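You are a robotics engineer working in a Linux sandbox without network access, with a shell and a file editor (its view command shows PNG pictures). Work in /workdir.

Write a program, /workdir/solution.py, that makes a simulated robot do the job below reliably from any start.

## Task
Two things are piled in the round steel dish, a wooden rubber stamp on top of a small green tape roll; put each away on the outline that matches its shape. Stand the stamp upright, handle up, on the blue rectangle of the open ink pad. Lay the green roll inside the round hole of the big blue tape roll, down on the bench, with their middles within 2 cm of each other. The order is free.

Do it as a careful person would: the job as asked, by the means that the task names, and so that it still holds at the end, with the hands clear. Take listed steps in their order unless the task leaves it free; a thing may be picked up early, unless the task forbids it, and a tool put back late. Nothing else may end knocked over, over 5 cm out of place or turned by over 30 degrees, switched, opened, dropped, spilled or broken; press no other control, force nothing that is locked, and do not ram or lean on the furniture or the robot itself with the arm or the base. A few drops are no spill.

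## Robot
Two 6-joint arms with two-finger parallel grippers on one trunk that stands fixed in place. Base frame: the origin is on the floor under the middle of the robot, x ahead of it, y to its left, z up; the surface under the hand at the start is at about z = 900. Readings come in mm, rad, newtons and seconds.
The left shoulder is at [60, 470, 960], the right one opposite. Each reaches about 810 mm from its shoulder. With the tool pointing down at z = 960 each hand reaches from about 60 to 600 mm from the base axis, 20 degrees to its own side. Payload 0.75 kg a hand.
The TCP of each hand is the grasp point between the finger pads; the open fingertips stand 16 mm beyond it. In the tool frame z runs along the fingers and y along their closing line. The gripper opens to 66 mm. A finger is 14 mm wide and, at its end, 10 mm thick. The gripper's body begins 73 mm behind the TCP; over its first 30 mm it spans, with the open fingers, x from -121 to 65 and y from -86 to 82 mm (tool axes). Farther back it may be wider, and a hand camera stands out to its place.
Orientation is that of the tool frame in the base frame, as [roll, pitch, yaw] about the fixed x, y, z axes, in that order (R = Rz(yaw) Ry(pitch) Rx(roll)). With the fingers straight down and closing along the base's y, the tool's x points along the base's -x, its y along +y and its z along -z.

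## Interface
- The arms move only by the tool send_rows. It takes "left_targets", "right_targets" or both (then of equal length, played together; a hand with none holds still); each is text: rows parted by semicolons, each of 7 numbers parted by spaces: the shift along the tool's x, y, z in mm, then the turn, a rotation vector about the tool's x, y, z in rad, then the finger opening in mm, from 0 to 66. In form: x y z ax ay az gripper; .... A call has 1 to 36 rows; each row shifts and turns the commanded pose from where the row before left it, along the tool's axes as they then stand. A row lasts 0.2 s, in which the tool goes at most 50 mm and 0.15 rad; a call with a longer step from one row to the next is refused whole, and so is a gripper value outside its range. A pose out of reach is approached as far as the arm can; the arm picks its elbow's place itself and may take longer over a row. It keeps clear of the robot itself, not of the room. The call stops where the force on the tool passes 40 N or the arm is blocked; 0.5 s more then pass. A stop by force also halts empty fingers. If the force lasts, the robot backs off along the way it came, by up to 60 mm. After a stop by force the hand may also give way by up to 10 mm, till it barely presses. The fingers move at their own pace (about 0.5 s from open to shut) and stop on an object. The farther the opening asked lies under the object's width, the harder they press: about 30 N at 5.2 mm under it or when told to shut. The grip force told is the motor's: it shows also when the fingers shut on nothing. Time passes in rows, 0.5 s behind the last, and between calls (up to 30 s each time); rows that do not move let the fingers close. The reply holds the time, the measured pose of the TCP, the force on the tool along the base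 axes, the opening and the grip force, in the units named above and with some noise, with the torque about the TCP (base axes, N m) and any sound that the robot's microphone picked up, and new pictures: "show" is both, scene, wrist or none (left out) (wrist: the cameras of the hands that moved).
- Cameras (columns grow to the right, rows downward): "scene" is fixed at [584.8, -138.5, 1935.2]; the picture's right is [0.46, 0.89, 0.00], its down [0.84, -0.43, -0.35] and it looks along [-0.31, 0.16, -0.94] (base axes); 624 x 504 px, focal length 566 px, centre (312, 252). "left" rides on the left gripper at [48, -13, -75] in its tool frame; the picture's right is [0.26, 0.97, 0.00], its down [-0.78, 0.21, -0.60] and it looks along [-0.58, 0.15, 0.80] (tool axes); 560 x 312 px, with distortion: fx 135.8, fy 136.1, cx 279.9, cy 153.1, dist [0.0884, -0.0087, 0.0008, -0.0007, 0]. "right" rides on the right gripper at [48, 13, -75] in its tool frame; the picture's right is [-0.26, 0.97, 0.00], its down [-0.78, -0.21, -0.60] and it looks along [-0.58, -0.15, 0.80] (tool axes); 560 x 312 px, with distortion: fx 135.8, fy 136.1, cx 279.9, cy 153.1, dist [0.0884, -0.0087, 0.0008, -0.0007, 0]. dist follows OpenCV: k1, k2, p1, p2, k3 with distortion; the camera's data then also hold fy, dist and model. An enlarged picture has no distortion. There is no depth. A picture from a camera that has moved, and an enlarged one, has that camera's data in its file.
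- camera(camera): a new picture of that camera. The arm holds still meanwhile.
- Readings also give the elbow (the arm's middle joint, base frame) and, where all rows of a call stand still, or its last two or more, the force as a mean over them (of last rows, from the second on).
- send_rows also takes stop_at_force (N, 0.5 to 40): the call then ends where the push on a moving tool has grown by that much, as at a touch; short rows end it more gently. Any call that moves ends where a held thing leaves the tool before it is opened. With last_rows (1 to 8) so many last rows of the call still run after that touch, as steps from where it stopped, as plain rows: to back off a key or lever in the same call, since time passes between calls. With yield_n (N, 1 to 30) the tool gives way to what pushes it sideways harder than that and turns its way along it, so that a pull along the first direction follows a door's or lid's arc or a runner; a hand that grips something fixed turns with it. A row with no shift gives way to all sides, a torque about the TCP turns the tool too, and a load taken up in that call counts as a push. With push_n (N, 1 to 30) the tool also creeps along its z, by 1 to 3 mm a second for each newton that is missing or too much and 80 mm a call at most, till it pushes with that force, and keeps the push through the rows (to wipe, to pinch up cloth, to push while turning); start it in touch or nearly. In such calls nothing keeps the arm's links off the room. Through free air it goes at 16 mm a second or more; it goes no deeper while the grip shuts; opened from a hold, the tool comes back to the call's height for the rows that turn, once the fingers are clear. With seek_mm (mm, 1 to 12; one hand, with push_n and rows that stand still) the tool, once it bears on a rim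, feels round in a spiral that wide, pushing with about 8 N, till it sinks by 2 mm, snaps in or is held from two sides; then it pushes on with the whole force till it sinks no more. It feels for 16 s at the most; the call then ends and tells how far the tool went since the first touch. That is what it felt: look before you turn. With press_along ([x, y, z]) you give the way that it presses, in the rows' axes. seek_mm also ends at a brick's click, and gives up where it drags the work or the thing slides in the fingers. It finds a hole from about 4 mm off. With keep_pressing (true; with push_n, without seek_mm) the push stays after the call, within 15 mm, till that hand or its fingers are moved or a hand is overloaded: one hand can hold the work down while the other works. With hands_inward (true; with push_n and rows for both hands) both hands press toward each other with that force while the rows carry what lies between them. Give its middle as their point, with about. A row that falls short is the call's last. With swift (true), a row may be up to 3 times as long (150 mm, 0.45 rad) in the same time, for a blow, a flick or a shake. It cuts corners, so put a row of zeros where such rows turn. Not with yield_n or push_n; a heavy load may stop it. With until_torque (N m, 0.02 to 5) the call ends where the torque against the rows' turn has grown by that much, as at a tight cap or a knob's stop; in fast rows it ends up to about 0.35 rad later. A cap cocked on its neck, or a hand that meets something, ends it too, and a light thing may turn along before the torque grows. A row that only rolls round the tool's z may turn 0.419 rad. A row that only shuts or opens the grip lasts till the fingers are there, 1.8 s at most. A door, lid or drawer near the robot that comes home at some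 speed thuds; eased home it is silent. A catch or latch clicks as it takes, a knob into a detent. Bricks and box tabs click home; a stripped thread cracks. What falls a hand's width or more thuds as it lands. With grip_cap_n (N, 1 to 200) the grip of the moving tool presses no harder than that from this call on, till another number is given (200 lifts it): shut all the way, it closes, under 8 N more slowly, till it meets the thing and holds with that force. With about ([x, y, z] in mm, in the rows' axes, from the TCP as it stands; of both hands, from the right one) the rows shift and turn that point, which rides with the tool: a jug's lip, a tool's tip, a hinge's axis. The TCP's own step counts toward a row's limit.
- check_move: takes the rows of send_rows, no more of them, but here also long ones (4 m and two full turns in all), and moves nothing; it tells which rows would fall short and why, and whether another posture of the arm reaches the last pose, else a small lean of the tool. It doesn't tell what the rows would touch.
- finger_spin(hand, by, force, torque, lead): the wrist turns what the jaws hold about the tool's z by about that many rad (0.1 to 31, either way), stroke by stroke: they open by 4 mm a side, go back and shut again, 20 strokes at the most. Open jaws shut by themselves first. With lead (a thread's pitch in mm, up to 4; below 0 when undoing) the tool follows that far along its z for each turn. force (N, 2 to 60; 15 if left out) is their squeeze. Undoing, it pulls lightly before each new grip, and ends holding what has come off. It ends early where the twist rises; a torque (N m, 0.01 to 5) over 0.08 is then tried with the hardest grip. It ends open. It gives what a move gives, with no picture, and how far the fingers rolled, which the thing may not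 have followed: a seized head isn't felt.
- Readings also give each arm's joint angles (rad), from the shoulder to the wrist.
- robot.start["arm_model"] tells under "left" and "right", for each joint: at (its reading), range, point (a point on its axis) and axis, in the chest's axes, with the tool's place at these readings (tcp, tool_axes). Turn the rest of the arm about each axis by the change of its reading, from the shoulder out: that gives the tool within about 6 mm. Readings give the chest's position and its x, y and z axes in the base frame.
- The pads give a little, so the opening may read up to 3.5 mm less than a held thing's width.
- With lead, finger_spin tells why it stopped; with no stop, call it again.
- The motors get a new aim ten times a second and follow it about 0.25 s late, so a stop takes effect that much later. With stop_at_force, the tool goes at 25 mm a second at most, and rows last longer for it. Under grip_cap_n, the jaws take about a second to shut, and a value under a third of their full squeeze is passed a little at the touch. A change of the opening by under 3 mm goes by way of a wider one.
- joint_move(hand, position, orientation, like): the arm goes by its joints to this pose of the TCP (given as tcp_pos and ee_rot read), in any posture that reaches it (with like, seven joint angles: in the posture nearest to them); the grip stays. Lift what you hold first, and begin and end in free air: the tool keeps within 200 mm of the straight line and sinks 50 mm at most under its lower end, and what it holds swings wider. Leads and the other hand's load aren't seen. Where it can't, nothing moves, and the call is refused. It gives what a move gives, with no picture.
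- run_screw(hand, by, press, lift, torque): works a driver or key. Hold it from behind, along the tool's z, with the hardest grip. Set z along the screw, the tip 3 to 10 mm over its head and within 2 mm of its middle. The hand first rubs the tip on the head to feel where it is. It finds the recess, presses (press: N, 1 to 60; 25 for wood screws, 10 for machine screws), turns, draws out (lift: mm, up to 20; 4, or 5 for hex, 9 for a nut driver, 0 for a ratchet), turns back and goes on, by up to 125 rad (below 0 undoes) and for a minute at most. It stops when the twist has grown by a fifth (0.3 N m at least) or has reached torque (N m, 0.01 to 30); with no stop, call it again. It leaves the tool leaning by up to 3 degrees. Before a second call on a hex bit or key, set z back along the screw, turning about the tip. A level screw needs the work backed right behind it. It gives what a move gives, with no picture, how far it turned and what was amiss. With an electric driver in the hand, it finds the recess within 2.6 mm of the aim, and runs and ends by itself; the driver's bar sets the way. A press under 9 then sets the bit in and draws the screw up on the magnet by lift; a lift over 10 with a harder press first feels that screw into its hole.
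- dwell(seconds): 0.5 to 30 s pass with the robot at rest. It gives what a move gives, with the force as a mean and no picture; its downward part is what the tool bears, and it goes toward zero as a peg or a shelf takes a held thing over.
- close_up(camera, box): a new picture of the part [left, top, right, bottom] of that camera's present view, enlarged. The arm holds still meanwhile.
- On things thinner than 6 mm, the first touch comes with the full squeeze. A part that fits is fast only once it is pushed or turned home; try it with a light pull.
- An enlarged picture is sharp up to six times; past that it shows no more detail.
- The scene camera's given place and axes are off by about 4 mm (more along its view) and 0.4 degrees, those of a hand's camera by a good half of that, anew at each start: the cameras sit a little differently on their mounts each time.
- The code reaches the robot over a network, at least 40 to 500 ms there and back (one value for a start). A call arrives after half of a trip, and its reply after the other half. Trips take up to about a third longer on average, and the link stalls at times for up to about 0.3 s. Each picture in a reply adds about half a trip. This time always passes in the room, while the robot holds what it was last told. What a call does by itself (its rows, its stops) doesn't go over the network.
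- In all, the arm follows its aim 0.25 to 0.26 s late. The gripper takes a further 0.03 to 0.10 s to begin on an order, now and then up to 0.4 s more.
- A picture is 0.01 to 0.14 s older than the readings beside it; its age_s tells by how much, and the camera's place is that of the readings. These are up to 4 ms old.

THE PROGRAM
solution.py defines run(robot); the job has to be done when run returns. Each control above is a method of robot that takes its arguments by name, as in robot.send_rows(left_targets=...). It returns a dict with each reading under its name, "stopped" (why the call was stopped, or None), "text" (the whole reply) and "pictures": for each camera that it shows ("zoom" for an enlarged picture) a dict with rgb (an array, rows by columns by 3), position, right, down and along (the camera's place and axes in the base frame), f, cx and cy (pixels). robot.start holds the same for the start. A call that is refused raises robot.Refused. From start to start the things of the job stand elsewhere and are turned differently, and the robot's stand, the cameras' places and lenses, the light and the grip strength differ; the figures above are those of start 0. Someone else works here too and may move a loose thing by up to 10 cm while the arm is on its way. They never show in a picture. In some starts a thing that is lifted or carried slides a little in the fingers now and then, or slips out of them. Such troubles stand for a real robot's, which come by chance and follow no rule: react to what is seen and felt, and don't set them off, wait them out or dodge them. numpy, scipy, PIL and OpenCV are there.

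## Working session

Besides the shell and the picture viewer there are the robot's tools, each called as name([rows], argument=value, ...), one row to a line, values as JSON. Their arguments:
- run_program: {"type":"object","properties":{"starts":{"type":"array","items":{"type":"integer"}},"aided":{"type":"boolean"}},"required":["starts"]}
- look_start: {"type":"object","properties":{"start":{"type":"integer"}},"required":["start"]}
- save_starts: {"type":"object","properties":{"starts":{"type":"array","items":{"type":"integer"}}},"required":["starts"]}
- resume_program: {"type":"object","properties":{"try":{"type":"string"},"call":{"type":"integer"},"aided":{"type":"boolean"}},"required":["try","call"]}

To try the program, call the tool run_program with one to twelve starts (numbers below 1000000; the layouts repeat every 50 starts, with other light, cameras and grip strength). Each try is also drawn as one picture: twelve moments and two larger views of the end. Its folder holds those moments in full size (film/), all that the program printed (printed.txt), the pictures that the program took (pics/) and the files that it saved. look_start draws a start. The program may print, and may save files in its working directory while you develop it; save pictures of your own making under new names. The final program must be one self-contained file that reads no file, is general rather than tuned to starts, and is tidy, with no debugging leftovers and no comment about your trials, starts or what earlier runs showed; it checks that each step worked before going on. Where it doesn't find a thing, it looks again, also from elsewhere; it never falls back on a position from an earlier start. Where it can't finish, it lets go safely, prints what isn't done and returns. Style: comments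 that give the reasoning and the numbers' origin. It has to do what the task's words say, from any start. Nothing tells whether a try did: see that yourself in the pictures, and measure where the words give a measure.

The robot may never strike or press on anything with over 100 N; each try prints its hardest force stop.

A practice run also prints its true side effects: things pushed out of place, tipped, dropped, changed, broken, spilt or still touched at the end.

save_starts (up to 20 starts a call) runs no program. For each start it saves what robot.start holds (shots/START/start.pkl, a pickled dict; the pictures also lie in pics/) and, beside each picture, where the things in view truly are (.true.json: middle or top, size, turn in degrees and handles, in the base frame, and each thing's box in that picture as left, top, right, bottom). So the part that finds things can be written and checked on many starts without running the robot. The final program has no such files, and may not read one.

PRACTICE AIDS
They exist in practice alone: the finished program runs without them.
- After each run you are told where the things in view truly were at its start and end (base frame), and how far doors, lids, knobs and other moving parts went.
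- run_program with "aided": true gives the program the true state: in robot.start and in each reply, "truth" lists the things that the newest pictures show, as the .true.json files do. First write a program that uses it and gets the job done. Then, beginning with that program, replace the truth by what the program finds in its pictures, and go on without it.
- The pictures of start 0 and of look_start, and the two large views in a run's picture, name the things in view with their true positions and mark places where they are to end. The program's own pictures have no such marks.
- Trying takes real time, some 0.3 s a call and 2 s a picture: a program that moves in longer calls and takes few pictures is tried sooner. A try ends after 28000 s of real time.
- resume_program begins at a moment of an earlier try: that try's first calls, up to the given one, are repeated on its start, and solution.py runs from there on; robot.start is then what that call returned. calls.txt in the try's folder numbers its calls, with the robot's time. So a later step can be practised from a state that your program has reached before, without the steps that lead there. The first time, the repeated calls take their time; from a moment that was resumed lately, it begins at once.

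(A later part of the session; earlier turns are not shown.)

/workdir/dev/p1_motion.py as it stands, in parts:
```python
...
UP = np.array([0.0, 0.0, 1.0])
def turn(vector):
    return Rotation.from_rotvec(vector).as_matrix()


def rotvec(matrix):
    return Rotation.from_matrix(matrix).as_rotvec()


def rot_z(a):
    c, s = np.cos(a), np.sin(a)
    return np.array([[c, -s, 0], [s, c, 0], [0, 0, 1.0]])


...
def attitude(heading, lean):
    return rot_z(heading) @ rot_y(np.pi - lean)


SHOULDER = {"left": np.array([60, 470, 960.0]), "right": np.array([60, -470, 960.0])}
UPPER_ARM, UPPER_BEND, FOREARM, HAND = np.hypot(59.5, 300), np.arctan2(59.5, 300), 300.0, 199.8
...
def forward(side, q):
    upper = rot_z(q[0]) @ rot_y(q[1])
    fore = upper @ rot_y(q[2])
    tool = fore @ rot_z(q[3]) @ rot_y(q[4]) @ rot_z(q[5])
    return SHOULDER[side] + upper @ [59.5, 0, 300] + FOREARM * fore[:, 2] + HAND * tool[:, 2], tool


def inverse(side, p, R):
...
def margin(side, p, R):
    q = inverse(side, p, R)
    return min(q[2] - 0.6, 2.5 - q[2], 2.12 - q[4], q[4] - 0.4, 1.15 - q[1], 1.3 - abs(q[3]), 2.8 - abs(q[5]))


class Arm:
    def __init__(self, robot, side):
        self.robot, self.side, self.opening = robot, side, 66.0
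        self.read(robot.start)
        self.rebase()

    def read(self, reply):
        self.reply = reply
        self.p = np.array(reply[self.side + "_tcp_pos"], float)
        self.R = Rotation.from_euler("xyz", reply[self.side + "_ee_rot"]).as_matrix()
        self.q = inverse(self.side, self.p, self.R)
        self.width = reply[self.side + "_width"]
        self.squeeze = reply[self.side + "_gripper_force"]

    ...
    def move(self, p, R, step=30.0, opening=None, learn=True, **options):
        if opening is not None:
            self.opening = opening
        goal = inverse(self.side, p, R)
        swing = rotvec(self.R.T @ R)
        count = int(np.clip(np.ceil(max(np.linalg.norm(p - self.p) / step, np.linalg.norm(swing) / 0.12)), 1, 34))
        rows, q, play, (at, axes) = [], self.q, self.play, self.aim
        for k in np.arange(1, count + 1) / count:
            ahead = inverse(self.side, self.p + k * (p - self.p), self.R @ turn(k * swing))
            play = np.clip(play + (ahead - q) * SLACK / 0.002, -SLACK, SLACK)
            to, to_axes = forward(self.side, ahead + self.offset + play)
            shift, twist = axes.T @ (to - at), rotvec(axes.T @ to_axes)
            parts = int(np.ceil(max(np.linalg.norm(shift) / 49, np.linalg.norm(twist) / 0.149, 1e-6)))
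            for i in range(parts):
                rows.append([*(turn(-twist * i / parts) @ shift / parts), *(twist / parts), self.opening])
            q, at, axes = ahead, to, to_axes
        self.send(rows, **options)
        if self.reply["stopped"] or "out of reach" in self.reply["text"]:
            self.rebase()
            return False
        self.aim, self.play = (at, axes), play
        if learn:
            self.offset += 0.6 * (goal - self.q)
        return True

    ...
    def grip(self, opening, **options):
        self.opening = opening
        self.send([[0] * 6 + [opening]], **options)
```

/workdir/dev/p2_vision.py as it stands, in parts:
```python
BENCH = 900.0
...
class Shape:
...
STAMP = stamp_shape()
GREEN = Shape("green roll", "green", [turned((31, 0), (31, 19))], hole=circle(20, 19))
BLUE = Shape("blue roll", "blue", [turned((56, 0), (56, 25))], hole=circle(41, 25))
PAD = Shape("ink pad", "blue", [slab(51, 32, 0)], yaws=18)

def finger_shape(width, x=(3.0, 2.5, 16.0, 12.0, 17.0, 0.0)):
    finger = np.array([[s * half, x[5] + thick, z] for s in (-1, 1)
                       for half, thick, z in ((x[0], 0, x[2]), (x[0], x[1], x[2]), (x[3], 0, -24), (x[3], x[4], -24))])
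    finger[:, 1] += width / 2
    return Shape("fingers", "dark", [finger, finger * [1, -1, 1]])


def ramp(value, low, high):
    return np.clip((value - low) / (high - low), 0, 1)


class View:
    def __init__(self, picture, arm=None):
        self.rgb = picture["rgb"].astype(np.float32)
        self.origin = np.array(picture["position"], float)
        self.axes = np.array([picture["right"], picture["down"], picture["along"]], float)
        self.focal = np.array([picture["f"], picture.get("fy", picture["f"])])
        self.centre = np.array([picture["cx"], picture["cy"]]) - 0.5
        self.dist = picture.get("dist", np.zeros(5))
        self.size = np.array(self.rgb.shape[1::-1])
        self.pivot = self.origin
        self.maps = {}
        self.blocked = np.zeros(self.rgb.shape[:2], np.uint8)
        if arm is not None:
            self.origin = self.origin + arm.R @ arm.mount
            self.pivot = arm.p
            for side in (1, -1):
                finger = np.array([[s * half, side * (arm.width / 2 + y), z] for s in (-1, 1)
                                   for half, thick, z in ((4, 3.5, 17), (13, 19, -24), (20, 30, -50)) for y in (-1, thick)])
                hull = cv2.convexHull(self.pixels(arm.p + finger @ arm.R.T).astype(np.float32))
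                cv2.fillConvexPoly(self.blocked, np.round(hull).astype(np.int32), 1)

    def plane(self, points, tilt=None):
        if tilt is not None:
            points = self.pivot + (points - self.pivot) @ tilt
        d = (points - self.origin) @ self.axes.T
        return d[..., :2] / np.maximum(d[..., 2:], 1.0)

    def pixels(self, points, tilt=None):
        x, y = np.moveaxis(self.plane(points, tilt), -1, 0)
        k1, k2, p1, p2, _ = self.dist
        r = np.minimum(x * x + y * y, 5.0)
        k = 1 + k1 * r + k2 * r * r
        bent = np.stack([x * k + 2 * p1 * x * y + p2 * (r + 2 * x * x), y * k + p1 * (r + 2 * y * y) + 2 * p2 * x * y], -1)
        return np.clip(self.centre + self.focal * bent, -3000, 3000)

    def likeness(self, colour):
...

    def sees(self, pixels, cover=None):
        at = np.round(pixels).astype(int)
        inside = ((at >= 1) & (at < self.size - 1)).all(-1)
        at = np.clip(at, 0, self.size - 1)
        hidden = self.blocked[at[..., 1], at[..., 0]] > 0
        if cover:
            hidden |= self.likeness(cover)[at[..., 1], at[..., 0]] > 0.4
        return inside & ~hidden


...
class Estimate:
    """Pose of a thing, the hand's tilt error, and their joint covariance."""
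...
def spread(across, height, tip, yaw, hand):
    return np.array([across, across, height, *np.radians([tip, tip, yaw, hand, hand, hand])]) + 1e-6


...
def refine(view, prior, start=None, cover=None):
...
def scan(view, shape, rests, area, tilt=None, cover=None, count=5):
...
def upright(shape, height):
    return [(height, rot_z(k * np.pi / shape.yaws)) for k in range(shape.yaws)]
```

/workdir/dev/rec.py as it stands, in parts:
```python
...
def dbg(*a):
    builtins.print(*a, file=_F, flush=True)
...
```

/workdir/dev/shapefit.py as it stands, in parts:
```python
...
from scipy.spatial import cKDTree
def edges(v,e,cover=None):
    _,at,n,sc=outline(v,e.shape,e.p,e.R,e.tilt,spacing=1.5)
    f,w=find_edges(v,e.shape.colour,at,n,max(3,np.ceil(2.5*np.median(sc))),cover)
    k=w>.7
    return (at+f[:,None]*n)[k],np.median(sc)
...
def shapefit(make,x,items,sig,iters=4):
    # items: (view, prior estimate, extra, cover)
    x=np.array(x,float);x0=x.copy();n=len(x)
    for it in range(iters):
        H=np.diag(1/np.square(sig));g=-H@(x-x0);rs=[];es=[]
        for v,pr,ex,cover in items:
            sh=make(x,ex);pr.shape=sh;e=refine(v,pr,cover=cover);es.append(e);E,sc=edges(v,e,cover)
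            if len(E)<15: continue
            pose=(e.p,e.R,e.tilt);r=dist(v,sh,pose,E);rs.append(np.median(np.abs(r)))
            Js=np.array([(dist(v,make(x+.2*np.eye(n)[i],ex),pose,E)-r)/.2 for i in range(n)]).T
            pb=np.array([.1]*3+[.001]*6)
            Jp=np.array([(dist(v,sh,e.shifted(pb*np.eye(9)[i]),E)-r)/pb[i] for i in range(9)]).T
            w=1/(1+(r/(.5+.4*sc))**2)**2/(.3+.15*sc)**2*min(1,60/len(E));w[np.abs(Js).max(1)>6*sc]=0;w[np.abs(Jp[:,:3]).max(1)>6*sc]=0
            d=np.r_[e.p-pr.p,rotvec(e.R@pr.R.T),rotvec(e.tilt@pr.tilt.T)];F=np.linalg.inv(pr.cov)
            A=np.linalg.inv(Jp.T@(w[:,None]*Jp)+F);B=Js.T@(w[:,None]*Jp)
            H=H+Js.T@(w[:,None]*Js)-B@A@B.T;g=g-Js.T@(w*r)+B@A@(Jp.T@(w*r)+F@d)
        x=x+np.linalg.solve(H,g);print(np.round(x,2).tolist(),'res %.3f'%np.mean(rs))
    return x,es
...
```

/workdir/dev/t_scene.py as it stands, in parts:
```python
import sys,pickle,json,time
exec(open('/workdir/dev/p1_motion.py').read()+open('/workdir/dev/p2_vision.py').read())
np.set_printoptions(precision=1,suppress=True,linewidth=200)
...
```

View /workdir/dev/m.png

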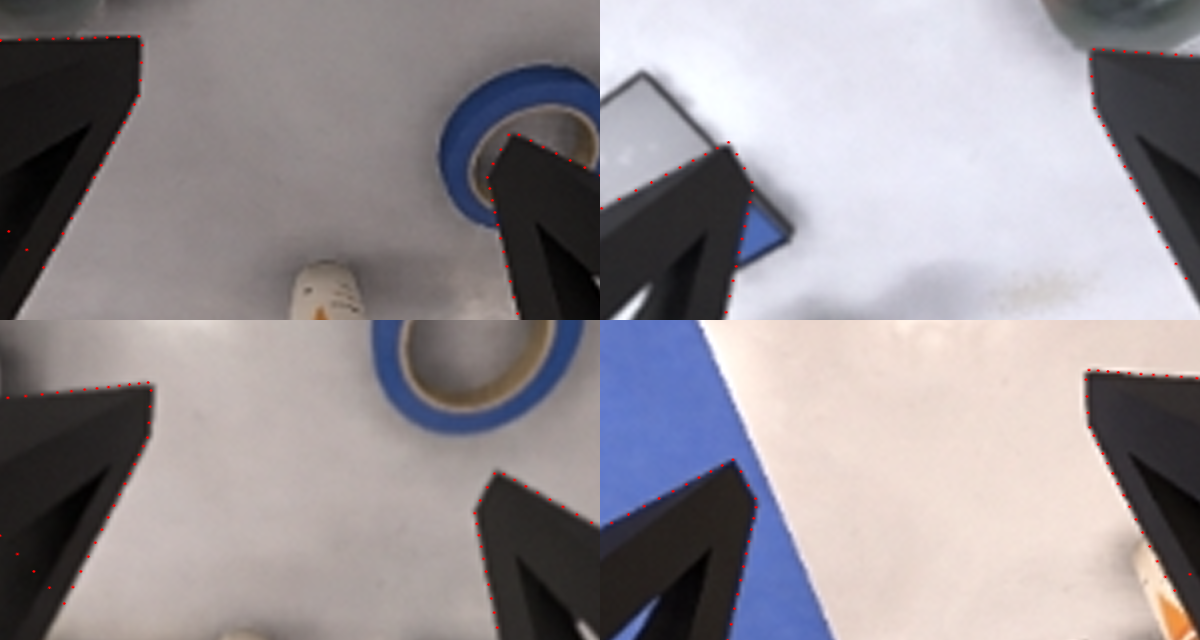

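```bash
cd /workdir; python3 - <<'E'
s=open('dev/p2_vision.py').read()
a=s.index('def finger_shape');b=s.index('def ramp')
s=s[:a]+'''def finger_shape(side, width):
    near = np.array([[5.9, 1, 22.4], [-3.15, 0, 18.8], [16.7, 17, -24], [-6.55, 0, -24]])
    far = np.array([[7.8, 1, 17.0], [-1.3, 0, 14.9], [16.7, 17, -24], [-9.45, 0, -24]])
    sign = 1 if side == "right" else -1
    return Shape("fingers", "dark", [(near + [0, width / 2, 0]) * [1, sign, 1], (far + [0, width / 2, 0]) * [1, -sign, 1]])


'''+s[b:]
a=s.index('            for side in (1, -1):');b=s.index('    def plane')
s=s[:a]+'''            for side in (1, -1):
                finger = np.array([[x, side * (arm.width / 2 + y), z]
                                   for xs, thick, z in (((-2, 8), 1.5, 17), ((-9, 17), 17, -24), ((-14, 24), 28, -50))
                                   for x in xs for y in (0, thick)])
                self.block(arm.p + finger @ arm.R.T)

    def block(self, points, tilt=None):
        hull = np.round(cv2.convexHull(self.pixels(points, tilt).astype(np.float32))).astype(np.int32)
        cv2.fillConvexPoly(self.blocked, hull, 1)
        cv2.polylines(self.blocked, [hull], True, 1, 2)

    def block_thing(self, thing):
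        for part in thing.shape.parts:
            self.block(thing.p + part @ thing.R.T, thing.tilt)

'''+s[b:]
s=s.replace('''    def sees(self, pixels, cover=None):''','''    def sees(self, pixels):''')
s=s.replace('''        hidden = self.blocked[at[..., 1], at[..., 0]] > 0
        if cover:
            hidden |= self.likeness(cover)[at[..., 1], at[..., 0]] > 0.4
        return inside & ~hidden
''','''        return inside & (self.blocked[at[..., 1], at[..., 0]] == 0)
''')
s=s.replace(', cover=None','').replace(', cover)',')')
open('dev/p2_vision.py','w').write(s)

s=open('dev/p1_motion.py').read()
s=s.replace('''self.robot, self.side, self.opening = robot, side, 66.0''','''self.robot, self.side, self.opening = robot, side, 66.0
        self.mount, self.calibrated, self.tilt = np.zeros(3), False, np.eye(3)''')
s=s.replace('''        swing = rotvec(self.R.T @ R)
''','''        if abs(goal[5] - self.q[5]) > 2.4:
            self.move((self.p + p) / 2, forward(self.side, (self.q + goal) / 2)[1], step)
        swing = rotvec(self.R.T @ R)
        wrist, to_wrist = self.p - HAND * self.R[:, 2], p - HAND * R[:, 2]
''')
s=s.replace('''            ahead = inverse(self.side, self.p + k * (p - self.p), self.R @ turn(k * swing))
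''','''            between = self.R @ turn(k * swing)
            ahead = inverse(self.side, wrist + k * (to_wrist - wrist) + HAND * between[:, 2], between)
''')
s=s.replace(', 1, 34))',', 1, 28))')
open('dev/p1_motion.py','w').write(s)
E
sed -i 's/,cover=cover//; s/,cover)/)/g; s/,cover=None//' dev/shapefit.py
cat > dev/p3_task.py <<'E'


WORK_AREA = ((200, 650), (-500, 500))
KNOB = np.array([0, 0, 63.0])
DISH_RIM, PAD_TOP, DISH_FLOOR = BENCH + 51, BENCH + 14, BENCH + 7
CARRY = DISH_RIM + 20


class Setback(Exception):
    pass


def heading_of(v):
    return np.arctan2(v[1], v[0])


def wrap(angle):
    return (angle + np.pi) % (2 * np.pi) - np.pi


def around(p, radius):
    return (p[0] - radius, p[0] + radius), (p[1] - radius, p[1] + radius)


def best_fit(view, shape, rests, area, tilt, doubt):
    fits = [refine(view, Estimate(shape, p, R, doubt, tilt)) for p, R in scan(view, shape, rests, area, tilt)]
    return sorted(fits, key=lambda e: -e.score)


class Job:
    def __init__(self, robot):
        self.robot = robot
        self.left, self.right = Arm(robot, "left"), Arm(robot, "right")
        for arm in (self.left, self.right):
            self.calibrate(arm, robot.start["pictures"][arm.side])
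        self.pad = self.blue = self.stamp = self.green = None

    def calibrate(self, arm, picture):
        prior = Estimate(finger_shape(arm.side, arm.width), arm.p, arm.R, spread(2.3, 2.3, 0.25, 0.25, 0))
        fingers = refine(View(picture), prior)
        if fingers.score > 0.5:
            arm.mount, arm.calibrated = arm.R.T @ (arm.p - fingers.p), True

    def wrist_view(self, arm):
        picture = arm.reply.get("pictures", {}).get(arm.side) or self.robot.camera(camera=arm.side)["pictures"][arm.side]
        if not arm.calibrated and arm.width > 60:
            self.calibrate(arm, picture)
        return View(picture, arm)

    def scene_view(self, p=None):
        if p is None:
            return View(self.robot.camera(camera="scene")["pictures"]["scene"])
        whole = View(self.robot.start["pictures"]["scene"])
        half = np.array([1.24, 1]) * 90 * whole.focal[0] / np.linalg.norm(p - whole.origin)
        centre = np.clip(whole.pixels(p), half, whole.size - half)
        box = [int(v) for v in (*(centre - half), *(centre + half))]
        return View(self.robot.close_up(camera="scene", box=box)["pictures"]["zoom"])

    def park(self, arm):
        p = np.array([250, np.sign(SHOULDER[arm.side][1]) * 450, 1150.0])
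        if np.linalg.norm(arm.p - p) > 30:
            arm.move(p, attitude(0, 0), step=40, opening=66)

    def locate(self, shape, rests, arm):
        fits = best_fit(self.scene_view(), shape, rests, WORK_AREA, None, spread(10, 2, 1, 20, 0))
        if fits and fits[0].score > 0.6:
            return fits[0]
        sign = np.sign(SHOULDER[arm.side][1])
        for x, y in ((300, 300), (300, 80), (400, 250), (250, 420)):
            p = np.array([x, sign * y, 1130.0])
            arm.move(p, attitude(heading_of(p - SHOULDER[arm.side]), 0.15), step=40, opening=66, show="both")
            fits = best_fit(self.wrist_view(arm), shape, rests, WORK_AREA, arm.tilt, spread(15, 6, 1, 20, 4))
            fits += best_fit(View(arm.reply["pictures"]["scene"]), shape, rests, WORK_AREA, None, spread(10, 2, 1, 20, 0))
            fits.sort(key=lambda e: -e.score)
            if fits and fits[0].score > 0.6:
                return fits[0]
        raise Setback(f"the {shape.name} was not found")

    def track(self, arm, view, thing, rests, fresh=False):
        loose = spread(15, 6, 1, 20, 4)
        fits = []
        if not fresh:
            cov = thing.cov + np.diag(spread(1.5, 1.5, 0, 0.5, 0.7)**2)
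            fits.append(refine(view, Estimate(thing.shape, thing.p, thing.R, cov, thing.tilt)))
        for radius in (25, 150):
            if fits and fits[0].score > (0.7 if radius < 100 else 0.55):
                break
            others = best_fit(view, thing.shape, rests, around(thing.p, radius), arm.tilt, loose)
            if others and (not fits or others[0].score > fits[0].score + 0.08):
                fits = others
        if not fits or fits[0].score < 0.42:
            raise Setback(f"the {thing.shape.name} is not where it was seen")
        arm.tilt = fits[0].tilt
        return fits[0]

    def go(self, arm, p, R, **options):
        if margin(arm.side, p, R) < -0.07:
            raise Setback("a pose is out of reach")
        if not arm.move(p, R, **options):
            raise Setback("the arm was stopped: " + str(arm.reply["stopped"]))

    def creep(self, arm, p, R, way, start, end):
        lag = None
        for depth in np.linspace(start, end, int(np.ceil((end - start) / 4)) + 1):
            self.go(arm, p + depth * way, R, step=12, learn=False)
            behind = depth - (arm.p - p) @ way
            lag = min(behind, 1.5) if lag is None else min(lag, behind)
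            if behind - lag > 3.0:
                break
        return (arm.p - p) @ way

    def grasp_point(self, thing, R):
        along = thing.tilt @ R[:, 2]
        if thing.shape is STAMP:
            return thing.p + thing.R @ KNOB + 4 * along
        return thing.p + thing.R @ [0, 0, 12.0] - (16 - 6.5 / abs(along @ thing.R[:, 2])) * along

    def plan(self, arm, thing, target):
        best = None
        radial = heading_of(thing.p - SHOULDER[arm.side])
        for lean in np.radians(np.arange(5, 46, 2.5)):
            for aside in np.radians(np.arange(-40, 41, 10)):
                R = attitude(radial + aside, lean)
                p = self.grasp_point(Estimate(thing.shape, thing.p, thing.R, thing.cov), R)
                poses = [p, p - 110 * R[:, 2], p + (CARRY - thing.p[2]) * UP]
                if min(margin(arm.side, q, R) for q in poses) < 0.05:
                    continue
                spot = self.plan_spot(arm, thing.shape, R.T @ (thing.p - p), R.T @ thing.R, target)
                if spot is not None:
                    cost = 4 * lean + 0.5 * abs(aside) + spot[0]
                    if best is None or cost < best[0]:
                        best = cost, R
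        if best is None:
            raise Setback(f"the {thing.shape.name} is out of reach")
        return best[1]

    def plan_spot(self, arm, shape, held_p, held_R, target):
        best = None
        yaws = np.arange(0, 2 * np.pi, np.pi if shape is STAMP else np.pi / 12)
        for yaw in yaws + (heading_of(target.R[:, 0]) if shape is STAMP else 0):
            R = rot_z(yaw) @ held_R.T
            p = target.p - R @ held_p
            if min(margin(arm.side, p + rise * UP, R) for rise in (0, CARRY - target.p[2])) < 0:
                continue
            cost = 0.3 * abs(wrap(heading_of(-R[:, 0]) - 0.5 * heading_of(p - SHOULDER[arm.side])))
            if best is None or cost < best[0]:
                best = cost, yaw
        return best

    def pick(self, arm, thing, rests, target):
        standoffs, R = [110, 50] if thing.shape is STAMP else [130, 70, 38], self.plan(arm, thing, target)
        level = 0
        for look in range(8):
            p = self.grasp_point(thing, R)
            self.go(arm, p - standoffs[level] * (thing.tilt @ R[:, 2] if look else R[:, 2]), R, opening=66, show="wrist")
            thing = self.track(arm, self.wrist_view(arm), thing, rests, fresh=look == 0)
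            jump = np.linalg.norm(self.grasp_point(thing, R) - p)
            if jump > 25:
                level, R = 0, self.plan(arm, thing, target)
            elif level < len(standoffs) - 1:
                level += 1
            elif jump < 5:
                break
        else:
            raise Setback(f"the {thing.shape.name} does not keep its place")
        p, along = self.grasp_point(thing, R), thing.tilt @ R[:, 2]
        if thing.shape is STAMP:
            self.go(arm, p - 15 * along, R, step=12, opening=60)
            if self.creep(arm, p, R, along, -6, 0) < -6:
                raise Setback("the fingers met something above the knob")
            arm.grip(0)
        else:
            arm.grip(0.5)
            self.go(arm, p - 20 * along, R, step=10)
            if self.creep(arm, p, R, along, -12, 0) < -5:
                self.go(arm, p - 40 * along, R, step=10)
                raise Setback("the fingers missed the roll's hole")
            arm.grip(45)
        true = thing.tilt @ arm.R
        held = Estimate(thing.shape, true.T @ (thing.p - arm.p), true.T @ thing.R, thing.cov)
        self.check_hold(arm, held)
        self.go(arm, arm.p + (CARRY - thing.p[2]) * UP, R, step=12, show="wrist")
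        self.check_hold(arm, held)
        return self.see_held(arm, self.wrist_view(arm), held)

    def check_hold(self, arm, held):
        low, high = (20, 36) if held.shape is STAMP else (6, 22)
        if not low < arm.width < high:
            raise Setback(f"the {held.shape.name} is not in the fingers")

    def see_held(self, arm, view, held):
        lever = held.R @ (KNOB if held.shape is STAMP else [0, 0, 12.0])
        carry = np.eye(9)
        carry[:3, 3:6] = np.cross(lever, np.eye(3)).T
        carry[:3, :3] = carry[3:6, 3:6] = arm.R
        carry[:3, 3:6] = arm.R @ carry[:3, 3:6]
        doubt = np.array([3, 1.5, 5, *np.radians([4, 10, 6]), 1e-6, 1e-6, 1e-6])
        seen = refine(view, Estimate(held.shape, arm.p + arm.R @ held.p, arm.R @ held.R, carry @ np.diag(doubt**2) @ carry.T))
        view.block_thing(seen)
        result = Estimate(held.shape, arm.R.T @ (seen.p - arm.p), arm.R.T @ seen.R, seen.cov)
        result.score = seen.score
        return result

    def place(self, arm, held, target, rests):
        def pose():
            spot = self.plan_spot(arm, held.shape, held.p, held.R, target)
            if spot is None:
                raise Setback(f"the {target.shape.name} is out of reach")
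            yaws = spot[1] + np.array([0, np.pi])
            if level and held.shape is STAMP:
                yaw = min(yaws, key=lambda y: abs(wrap(y - heading_of(arm.R @ held.R[:, 0]))))
            elif level:
                yaw = heading_of(arm.tilt @ arm.R @ held.R[:, 0])
            else:
                yaw = spot[1]
            true = rot_z(yaw) @ held.R.T
            return target.p - true @ held.p, arm.tilt.T @ true

        rises, level = [CARRY - BENCH, 25] if held.shape is STAMP else [CARRY - BENCH, 38], 0
        rises[0] = CARRY - target.p[2]
        arm.tilt = np.eye(3)
        for look in range(8):
            p, R = pose()
            back = R[:, 2] * [1, 1, 0] * (0.8 * rises[0] if level == 0 else 0)
            self.go(arm, p + rises[level] * UP - back, R, step=20, show="wrist")
            self.check_hold(arm, held)
            view = self.wrist_view(arm)
            held = self.see_held(arm, view, held)
            before, target = target, self.track(arm, view, target, rests, fresh=look == 0)
            if np.linalg.norm(target.p - before.p) > 25:
                self.go(arm, arm.p + (rises[0] - rises[level]) * UP, R)
                level = 0
            elif level == 0:
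                level = 1
            else:
                p, R = pose()
                if np.linalg.norm((p - arm.p)[:2]) < 4 and np.linalg.norm(rotvec(R @ arm.R.T)) < 0.07:
                    break
        else:
            raise Setback(f"the {target.shape.name} does not keep its place")
        reached = self.creep(arm, p, R, -UP, -8 if held.shape is STAMP else -30, 12)
        self.check_hold(arm, held)
        arm.move(arm.p, arm.R, learn=False)
        arm.grip(56 if held.shape is STAMP else 0.5)
        along = arm.R[:, 2]
        self.go(arm, arm.p - 30 * along, arm.R, step=10)
        self.go(arm, arm.p - 40 * along + 20 * UP, arm.R, opening=66, show="wrist")
        return target

    def move_stamp(self):
        arm = self.right
        self.park(self.left)
        rests = upright(STAMP, DISH_FLOOR + 19)
        stamp = self.locate(STAMP, rests, arm)
        self.pad = self.locate(PAD, upright(PAD, PAD_TOP), arm)
        held = self.pick(arm, stamp, rests, self.pad)
        self.pad = self.place(arm, held, self.pad, upright(PAD, PAD_TOP))

    def move_roll(self):
        arm = self.left
        self.park(self.right)
        rests = upright(GREEN, DISH_FLOOR)
        green = self.locate(GREEN, rests, arm)
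        self.blue = self.locate(BLUE, upright(BLUE, BENCH), arm)
        held = self.pick(arm, green, rests, self.blue)
        self.blue = self.place(arm, held, self.blue, upright(BLUE, BENCH))


def run(robot):
    job = Job(robot)
    for step in (job.move_stamp, job.move_roll):
        try:
            step()
        except Setback as setback:
            print(setback)
            for k in range(2):
                robot.camera(camera="scene")
            return
    job.park(job.left)
E
cat > dev/hooks.py <<'E'

def _d(e): return '%s p %s yaw %.0f tip %.1f E %s s %.2f' % (e.shape.name, e.p, np.degrees(heading_of(e.R[:,0])), np.degrees(np.arccos(np.clip(e.R[2,2],-1,1))), np.degrees(rotvec(e.tilt)), e.score)
def _wrap(cls, n, fmt):
    if not hasattr(cls, n): return
    f = getattr(cls, n)
    def g(*a, **k):
        try: r = f(*a, **k)
        except Setback as e:
            dbg('   !!', n, e); raise
        dbg('   >', n, fmt(r, a)); return r
    setattr(cls, n, g)
_wrap(Job, 'locate', lambda r, a: _d(r))
_wrap(Job, 'track', lambda r, a: _d(r))
_wrap(Job, 'see_held', lambda r, a: 'p %s axis %s s %.2f' % (r.p, np.degrees(r.R[:2, 2]), r.score))
_wrap(Job, 'creep', lambda r, a: '%.1f' % r)
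_wrap(Job, 'calibrate', lambda r, a: '%s %s' % (a[1].mount, a[1].calibrated))
_wrap(Job, 'plan', lambda r, a: 'lean %.0f heading %.0f' % (np.degrees(np.arccos(-r[2, 2])), np.degrees(heading_of(-r[:, 0]))))
E
cat > dev/build.sh <<'E'
cd /workdir; cat dev/p1_motion.py dev/p2_vision.py dev/p3_task.py > dev/core.py; cat dev/core.py dev/rec.py dev/hooks.py > solution.py; python3 -c "import ast;ast.parse(open('solution.py').read())"
E
sh dev/build.sh; sed -i "s#exec(open.*#exec(open('/workdir/dev/core.py').read())#" dev/t_scene.py; python3 dev/t_scene.py | cut -d'|' -f2 | paste - - - -
```

```text
 0.75 (0.00)     4   11 y   0 	 0.81 (0.38)     9   -3 y   2 	 0.70 (0.43)    -4    9 y   0 	 0.71 (0.49)     7    6 y   0 
 0.84 (0.40)    -4    0 y   3 	 0.49 (0.39)     5    7 y   1 	 0.81 (0.24)     5   -2 y   1 	 0.81 (0.00)     9    0 y  -0 
 0.90 (0.00)     3    5 y   1 	 0.85 (0.68)     3   -5 y   0 	 0.51 (0.32)    14    3 y   1 	 0.55 (0.42)    -1    4 y  -0 
 0.90 (0.39)     9   -8 y  -0 	 0.65 (0.39)     3    3 y   1 	 0.69 (0.43)     1   15 y   1 	 0.92 (0.43)    -1   -9 y   1 
 0.70 (0.23)     6  -16 y  -0 	 0.66 (0.44)    -8   -1 y   0 	 0.66 (0.42)     2   -1 y   0 	 0.78 (0.00)    -1  -10 y   0 
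 0.70 (0.67)  -177  -44 y  20 	 0.88 (0.48)    -2    2 y   0 	 0.70 (0.44)     5   -8 y   1 	 0.76 (0.36)     9   -4 y   0 
 0.78 (0.38)     7   -4 y   2 	 0.79 (0.46)    -3   -8 y   0 	 0.75 (0.73)     6   -3 y   1 	 0.61 (0.00)    -5    1 y  -0 
 0.71 (0.00)    -8   11 y  -0 	 0.69 (0.29)     5    5 y   2 	 0.67 (0.30)     4    7 y  -0 	 0.70 (0.00)    -4    5 y   1 
 0.82 (0.35)    11    4 y  -1 	 0.82 (0.38)     0  -16 y   0 	 0.65 (0.00)    -6    0 y   0 	 0.68 (0.44)     7    0 y  -0 
 0.93 (0.40)     5   -8 y   0 	 0.64 (0.28)   -12    8 y   1 	 0.89 (0.36)    -8    6 y   0 	 0.80 (0.37)    -2   -6 y  -0 
```

run_program(starts=[20,12], aided=true)

```text
start 20: the program ran to its end; ended at 30 s after 15 calls; force stops 0; side effects: stamp tipped; stamp on the floor; stamp was dropped, not set down; picture: runs/008_start20/film.png
truly, at the start (base frame, mm): rubber stamp middle [460.0, 50.0, 965.0], turned -90.0 degrees; ink pad top [431.0, -261.0, 914.0], turned 70.0 degrees; insulating tape middle [460.0, 50.0, 916.0], turned -90.0 degrees; white front bench middle [640.0, 235.0, 885.0], turned -90.0 degrees; steel sample dish middle [460.0, 50.0, 925.0], turned -90.0 degrees; ink pad middle [397.0, -248.0, 908.0], turned 70.0 degrees; cup lid middle [610.0, -205.0, 1004.0], turned -85.0 degrees; masking tape middle [557.0, 398.0, 912.0], turned -90.0 degrees; plastic cup middle [610.0, -205.0, 953.0], turned -85.0 degrees; plastic cup middle [605.0, -300.0, 953.0], turned -65.0 degrees; plastic cup middle [685.0, 270.0, 953.0], turned -105.0 degrees
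truly, at the end (base frame, mm): ink pad top [431.0, -261.0, 914.0], turned 70.0 degrees; insulating tape middle [459.0, 47.0, 916.0], turned -90.0 degrees; white front bench middle [640.0, 235.0, 885.0], turned -90.0 degrees; ink pad middle [397.0, -248.0, 908.0], turned 70.0 degrees; cup lid middle [610.0, -205.0, 1004.0], turned -85.0 degrees; steel sample dish middle [460.0, 48.0, 925.0], turned -90.0 degrees; plastic cup middle [610.0, -205.0, 953.0], turned -85.0 degrees; plastic cup middle [605.0, -300.0, 953.0], turned -65.0 degrees; masking tape middle [557.0, 398.0, 912.0], turned -90.0 degrees; feed handwheel middle [763.0, -245.0, 1000.0], turned to -0.0 degrees (shut 0.0, open 360.0); red belt off key middle [762.0, -100.0, 952.0], slid to -0.0 (shut 0.0, open 3.0); green belt on key middle [762.0, -50.0, 952.0], slid to -0.0 (shut 0.0, open 3.0)
truly, parts that move: green belt on key slides from 0 (shut) to 3 (open) mm: -0 at the start, -0 to -0 on the way, -0 at the end; yellow reset key slides from 0 (shut) to 3 (open) mm: -0 at the start, -0 to -0 on the way, -0 at the end; red belt off key slides from 0 (shut) to 3 (open) mm: -0 at the start, -0 to -0 on the way, -0 at the end; blue find part key slides from 0 (shut) to 3 (open) mm: -0 at the start, -0 to -0 on the way, -0 at the end; black forward key slides from 0 (shut) to 3 (open) mm: -0 at the start, -0 to -0 on the way, -0 at the end; feed handwheel turns from 0 (shut) to 360 (open) degrees: -0 at the start, -0 to -0 on the way, -0 at the end; white back key slides from 0 (shut) to 3 (open) mm: -0 at the start, -0 to -0 on the way, -0 at the end; red main switch turns from -90 (shut) to 0 (open) degrees: 0 at the start, 0 to 0 on the way, 0 at the end
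the arm was stopped: stopped in row 8 (right hand): the held thing left the tool; the commanded pose is now the measured one

start 12: the program ran to its end; ended at 80 s after 50 calls; force stops 0; side effects: none; picture: runs/008_start12/film.png
truly, at the start (base frame, mm): rubber stamp middle [465.0, -50.0, 965.0], turned -90.0 degrees; ink pad top [507.0, -294.0, 914.0], turned 172.0 degrees; insulating tape middle [465.0, -50.0, 916.0], turned -90.0 degrees; white front bench middle [740.0, 135.0, 885.0], turned -90.0 degrees; steel sample dish middle [465.0, -50.0, 925.0], turned -90.0 degrees; masking tape middle [469.0, 238.0, 912.0], turned -90.0 degrees; ink pad middle [502.0, -330.0, 908.0], turned 172.0 degrees; cup lid middle [710.0, -305.0, 1004.0], turned -85.0 degrees
truly, at the end (base frame, mm): rubber stamp middle [508.0, -295.0, 953.0], turned 173.0 degrees; ink pad top [507.0, -294.0, 914.0], turned 172.0 degrees; insulating tape middle [469.0, 234.0, 909.0], turned -56.0 degrees; white front bench middle [740.0, 135.0, 885.0], turned -90.0 degrees; ink pad middle [502.0, -330.0, 908.0], turned 172.0 degrees; masking tape middle [469.0, 238.0, 912.0], turned -90.0 degrees
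truly, parts that move: yellow reset key slides from 0 (shut) to 3 (open) mm: -0 at the start, -0 to -0 on the way, -0 at the end; green belt on key slides from 0 (shut) to 3 (open) mm: -0 at the start, -0 to -0 on the way, -0 at the end; blue find part key slides from 0 (shut) to 3 (open) mm: -0 at the start, -0 to -0 on the way, -0 at the end; red belt off key slides from 0 (shut) to 3 (open) mm: -0 at the start, -0 to -0 on the way, -0 at the end; black forward key slides from 0 (shut) to 3 (open) mm: -0 at the start, -0 to -0 on the way, -0 at the end; white back key slides from 0 (shut) to 3 (open) mm: -0 at the start, -0 to -0 on the way, -0 at the end; feed handwheel turns from 0 (shut) to 360 (open) degrees: -0 at the start, -0 to -0 on the way, -0 at the end
```

```bash
cd /workdir; ls; ls dev runs; wc -l dev/*.py; cat dev/build.sh; cat dev/p1_motion.py
```

```text
dev
pics
runs
shots
solution.py
start0
dev:
an1.py
an2.py
an3.py
build.sh
cam.py
col.py
core.py
e2.py
exp_lib.py
hooks.py
k2.py
kin.py
m.png
m0.png
m1.png
mont.py
p1_motion.py
p2_vision.py
p3_task.py
rec.py
shapefit.py
summary.py
t2.py
t3.py
t_fing.py
t_scene.py

runs:
002_start1
004_start6
005_start6
006_start0
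006_start36
007_start36
008_start12
008_start20
   36 dev/an1.py
   14 dev/an2.py
   31 dev/an3.py
   22 dev/cam.py
   30 dev/col.py
  648 dev/core.py
   52 dev/e2.py
   42 dev/exp_lib.py
   17 dev/hooks.py
   20 dev/k2.py
   23 dev/kin.py
   15 dev/mont.py
  114 dev/p1_motion.py
  255 dev/p2_vision.py
  279 dev/p3_task.py
   31 dev/rec.py
   38 dev/shapefit.py
    5 dev/summary.py
   10 dev/t2.py
   29 dev/t3.py
   21 dev/t_fing.py
   21 dev/t_scene.py
 1753 total
cd /workdir; cat dev/p1_motion.py dev/p2_vision.py dev/p3_task.py > dev/core.py; cat dev/core.py dev/rec.py dev/hooks.py > solution.py; python3 -c "import ast;ast.parse(open('solution.py').read())"
import numpy as np
import cv2
from scipy import ndimage
from scipy.spatial.transform import Rotation

UP = np.array([0.0, 0.0, 1.0])


def turn(vector):
    return Rotation.from_rotvec(vector).as_matrix()


def rotvec(matrix):
    return Rotation.from_matrix(matrix).as_rotvec()


def rot_z(a):
    c, s = np.cos(a), np.sin(a)
    return np.array([[c, -s, 0], [s, c, 0], [0, 0, 1.0]])


def rot_y(a):
    c, s = np.cos(a), np.sin(a)
    return np.array([[c, 0, s], [0, 1.0, 0], [-s, 0, c]])


def attitude(heading, lean):
    return rot_z(heading) @ rot_y(np.pi - lean)


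SHOULDER = {"left": np.array([60, 470, 960.0]), "right": np.array([60, -470, 960.0])}
UPPER_ARM, UPPER_BEND, FOREARM, HAND = np.hypot(59.5, 300), np.arctan2(59.5, 300), 300.0, 199.8
SLACK = np.array([0.0036, 0.019, 0.0095, 0.0034, 0.0055, 0.0034])


def forward(side, q):
    upper = rot_z(q[0]) @ rot_y(q[1])
    fore = upper @ rot_y(q[2])
    tool = fore @ rot_z(q[3]) @ rot_y(q[4]) @ rot_z(q[5])
    return SHOULDER[side] + upper @ [59.5, 0, 300] + FOREARM * fore[:, 2] + HAND * tool[:, 2], tool


def inverse(side, p, R):
    w = p - HAND * R[:, 2] - SHOULDER[side]
    bend = np.arccos(np.clip((w @ w - UPPER_ARM**2 - FOREARM**2) / (2 * UPPER_ARM * FOREARM), -1, 1))
    waist = np.arctan2(w[1], w[0])
    shoulder = (np.arctan2(np.hypot(w[0], w[1]), w[2]) - UPPER_BEND
                - np.arctan2(FOREARM * np.sin(bend), UPPER_ARM + FOREARM * np.cos(bend)))
    M = (rot_z(waist) @ rot_y(shoulder + bend + UPPER_BEND)).T @ R
    return np.array([waist, shoulder, bend + UPPER_BEND, np.arctan2(M[1, 2], M[0, 2]),
                     np.arccos(np.clip(M[2, 2], -1, 1)), np.arctan2(M[2, 1], -M[2, 0])])


def margin(side, p, R):
    q = inverse(side, p, R)
    return min(q[2] - 0.6, 2.5 - q[2], 2.12 - q[4], q[4] - 0.4, 1.15 - q[1], 1.3 - abs(q[3]), 2.8 - abs(q[5]))


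class Arm:
    def __init__(self, robot, side):
        self.robot, self.side, self.opening = robot, side, 66.0
        self.mount, self.calibrated, self.tilt = np.zeros(3), False, np.eye(3)
        self.read(robot.start)
        self.rebase()

    def read(self, reply):
        self.reply = reply
        self.p = np.array(reply[self.side + "_tcp_pos"], float)
        self.R = Rotation.from_euler("xyz", reply[self.side + "_ee_rot"]).as_matrix()
        self.q = inverse(self.side, self.p, self.R)
        self.width = reply[self.side + "_width"]
        self.squeeze = reply[self.side + "_gripper_force"]

    def rebase(self):
        self.offset = np.array([0, -0.009, -0.006, 0, 0.003, 0])
        self.play = np.zeros(6)
        self.aim = forward(self.side, self.q + self.offset)

    def move(self, p, R, step=30.0, opening=None, learn=True, **options):
        if opening is not None:
            self.opening = opening
        goal = inverse(self.side, p, R)
        if abs(goal[5] - self.q[5]) > 2.4:
            self.move((self.p + p) / 2, forward(self.side, (self.q + goal) / 2)[1], step)
        swing = rotvec(self.R.T @ R)
        wrist, to_wrist = self.p - HAND * self.R[:, 2], p - HAND * R[:, 2]
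        count = int(np.clip(np.ceil(max(np.linalg.norm(p - self.p) / step, np.linalg.norm(swing) / 0.12)), 1, 28))
        rows, q, play, (at, axes) = [], self.q, self.play, self.aim
        for k in np.arange(1, count + 1) / count:
            between = self.R @ turn(k * swing)
            ahead = inverse(self.side, wrist + k * (to_wrist - wrist) + HAND * between[:, 2], between)
            play = np.clip(play + (ahead - q) * SLACK / 0.002, -SLACK, SLACK)
            to, to_axes = forward(self.side, ahead + self.offset + play)
            shift, twist = axes.T @ (to - at), rotvec(axes.T @ to_axes)
            parts = int(np.ceil(max(np.linalg.norm(shift) / 49, np.linalg.norm(twist) / 0.149, 1e-6)))
            for i in range(parts):
                rows.append([*(turn(-twist * i / parts) @ shift / parts), *(twist / parts), self.opening])
            q, at, axes = ahead, to, to_axes
        self.send(rows, **options)
        if self.reply["stopped"] or "out of reach" in self.reply["text"]:
            self.rebase()
            return False
        self.aim, self.play = (at, axes), play
        if learn:
            self.offset += 0.6 * (goal - self.q)
        return True

    def send(self, rows, **options):
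        text = "; ".join(" ".join(f"{v:.5f}" for v in row) for row in rows)
        self.read(self.robot.send_rows(**{self.side + "_targets": text}, **options))

    def grip(self, opening, **options):
        self.opening = opening
        self.send([[0] * 6 + [opening]], **options)
```

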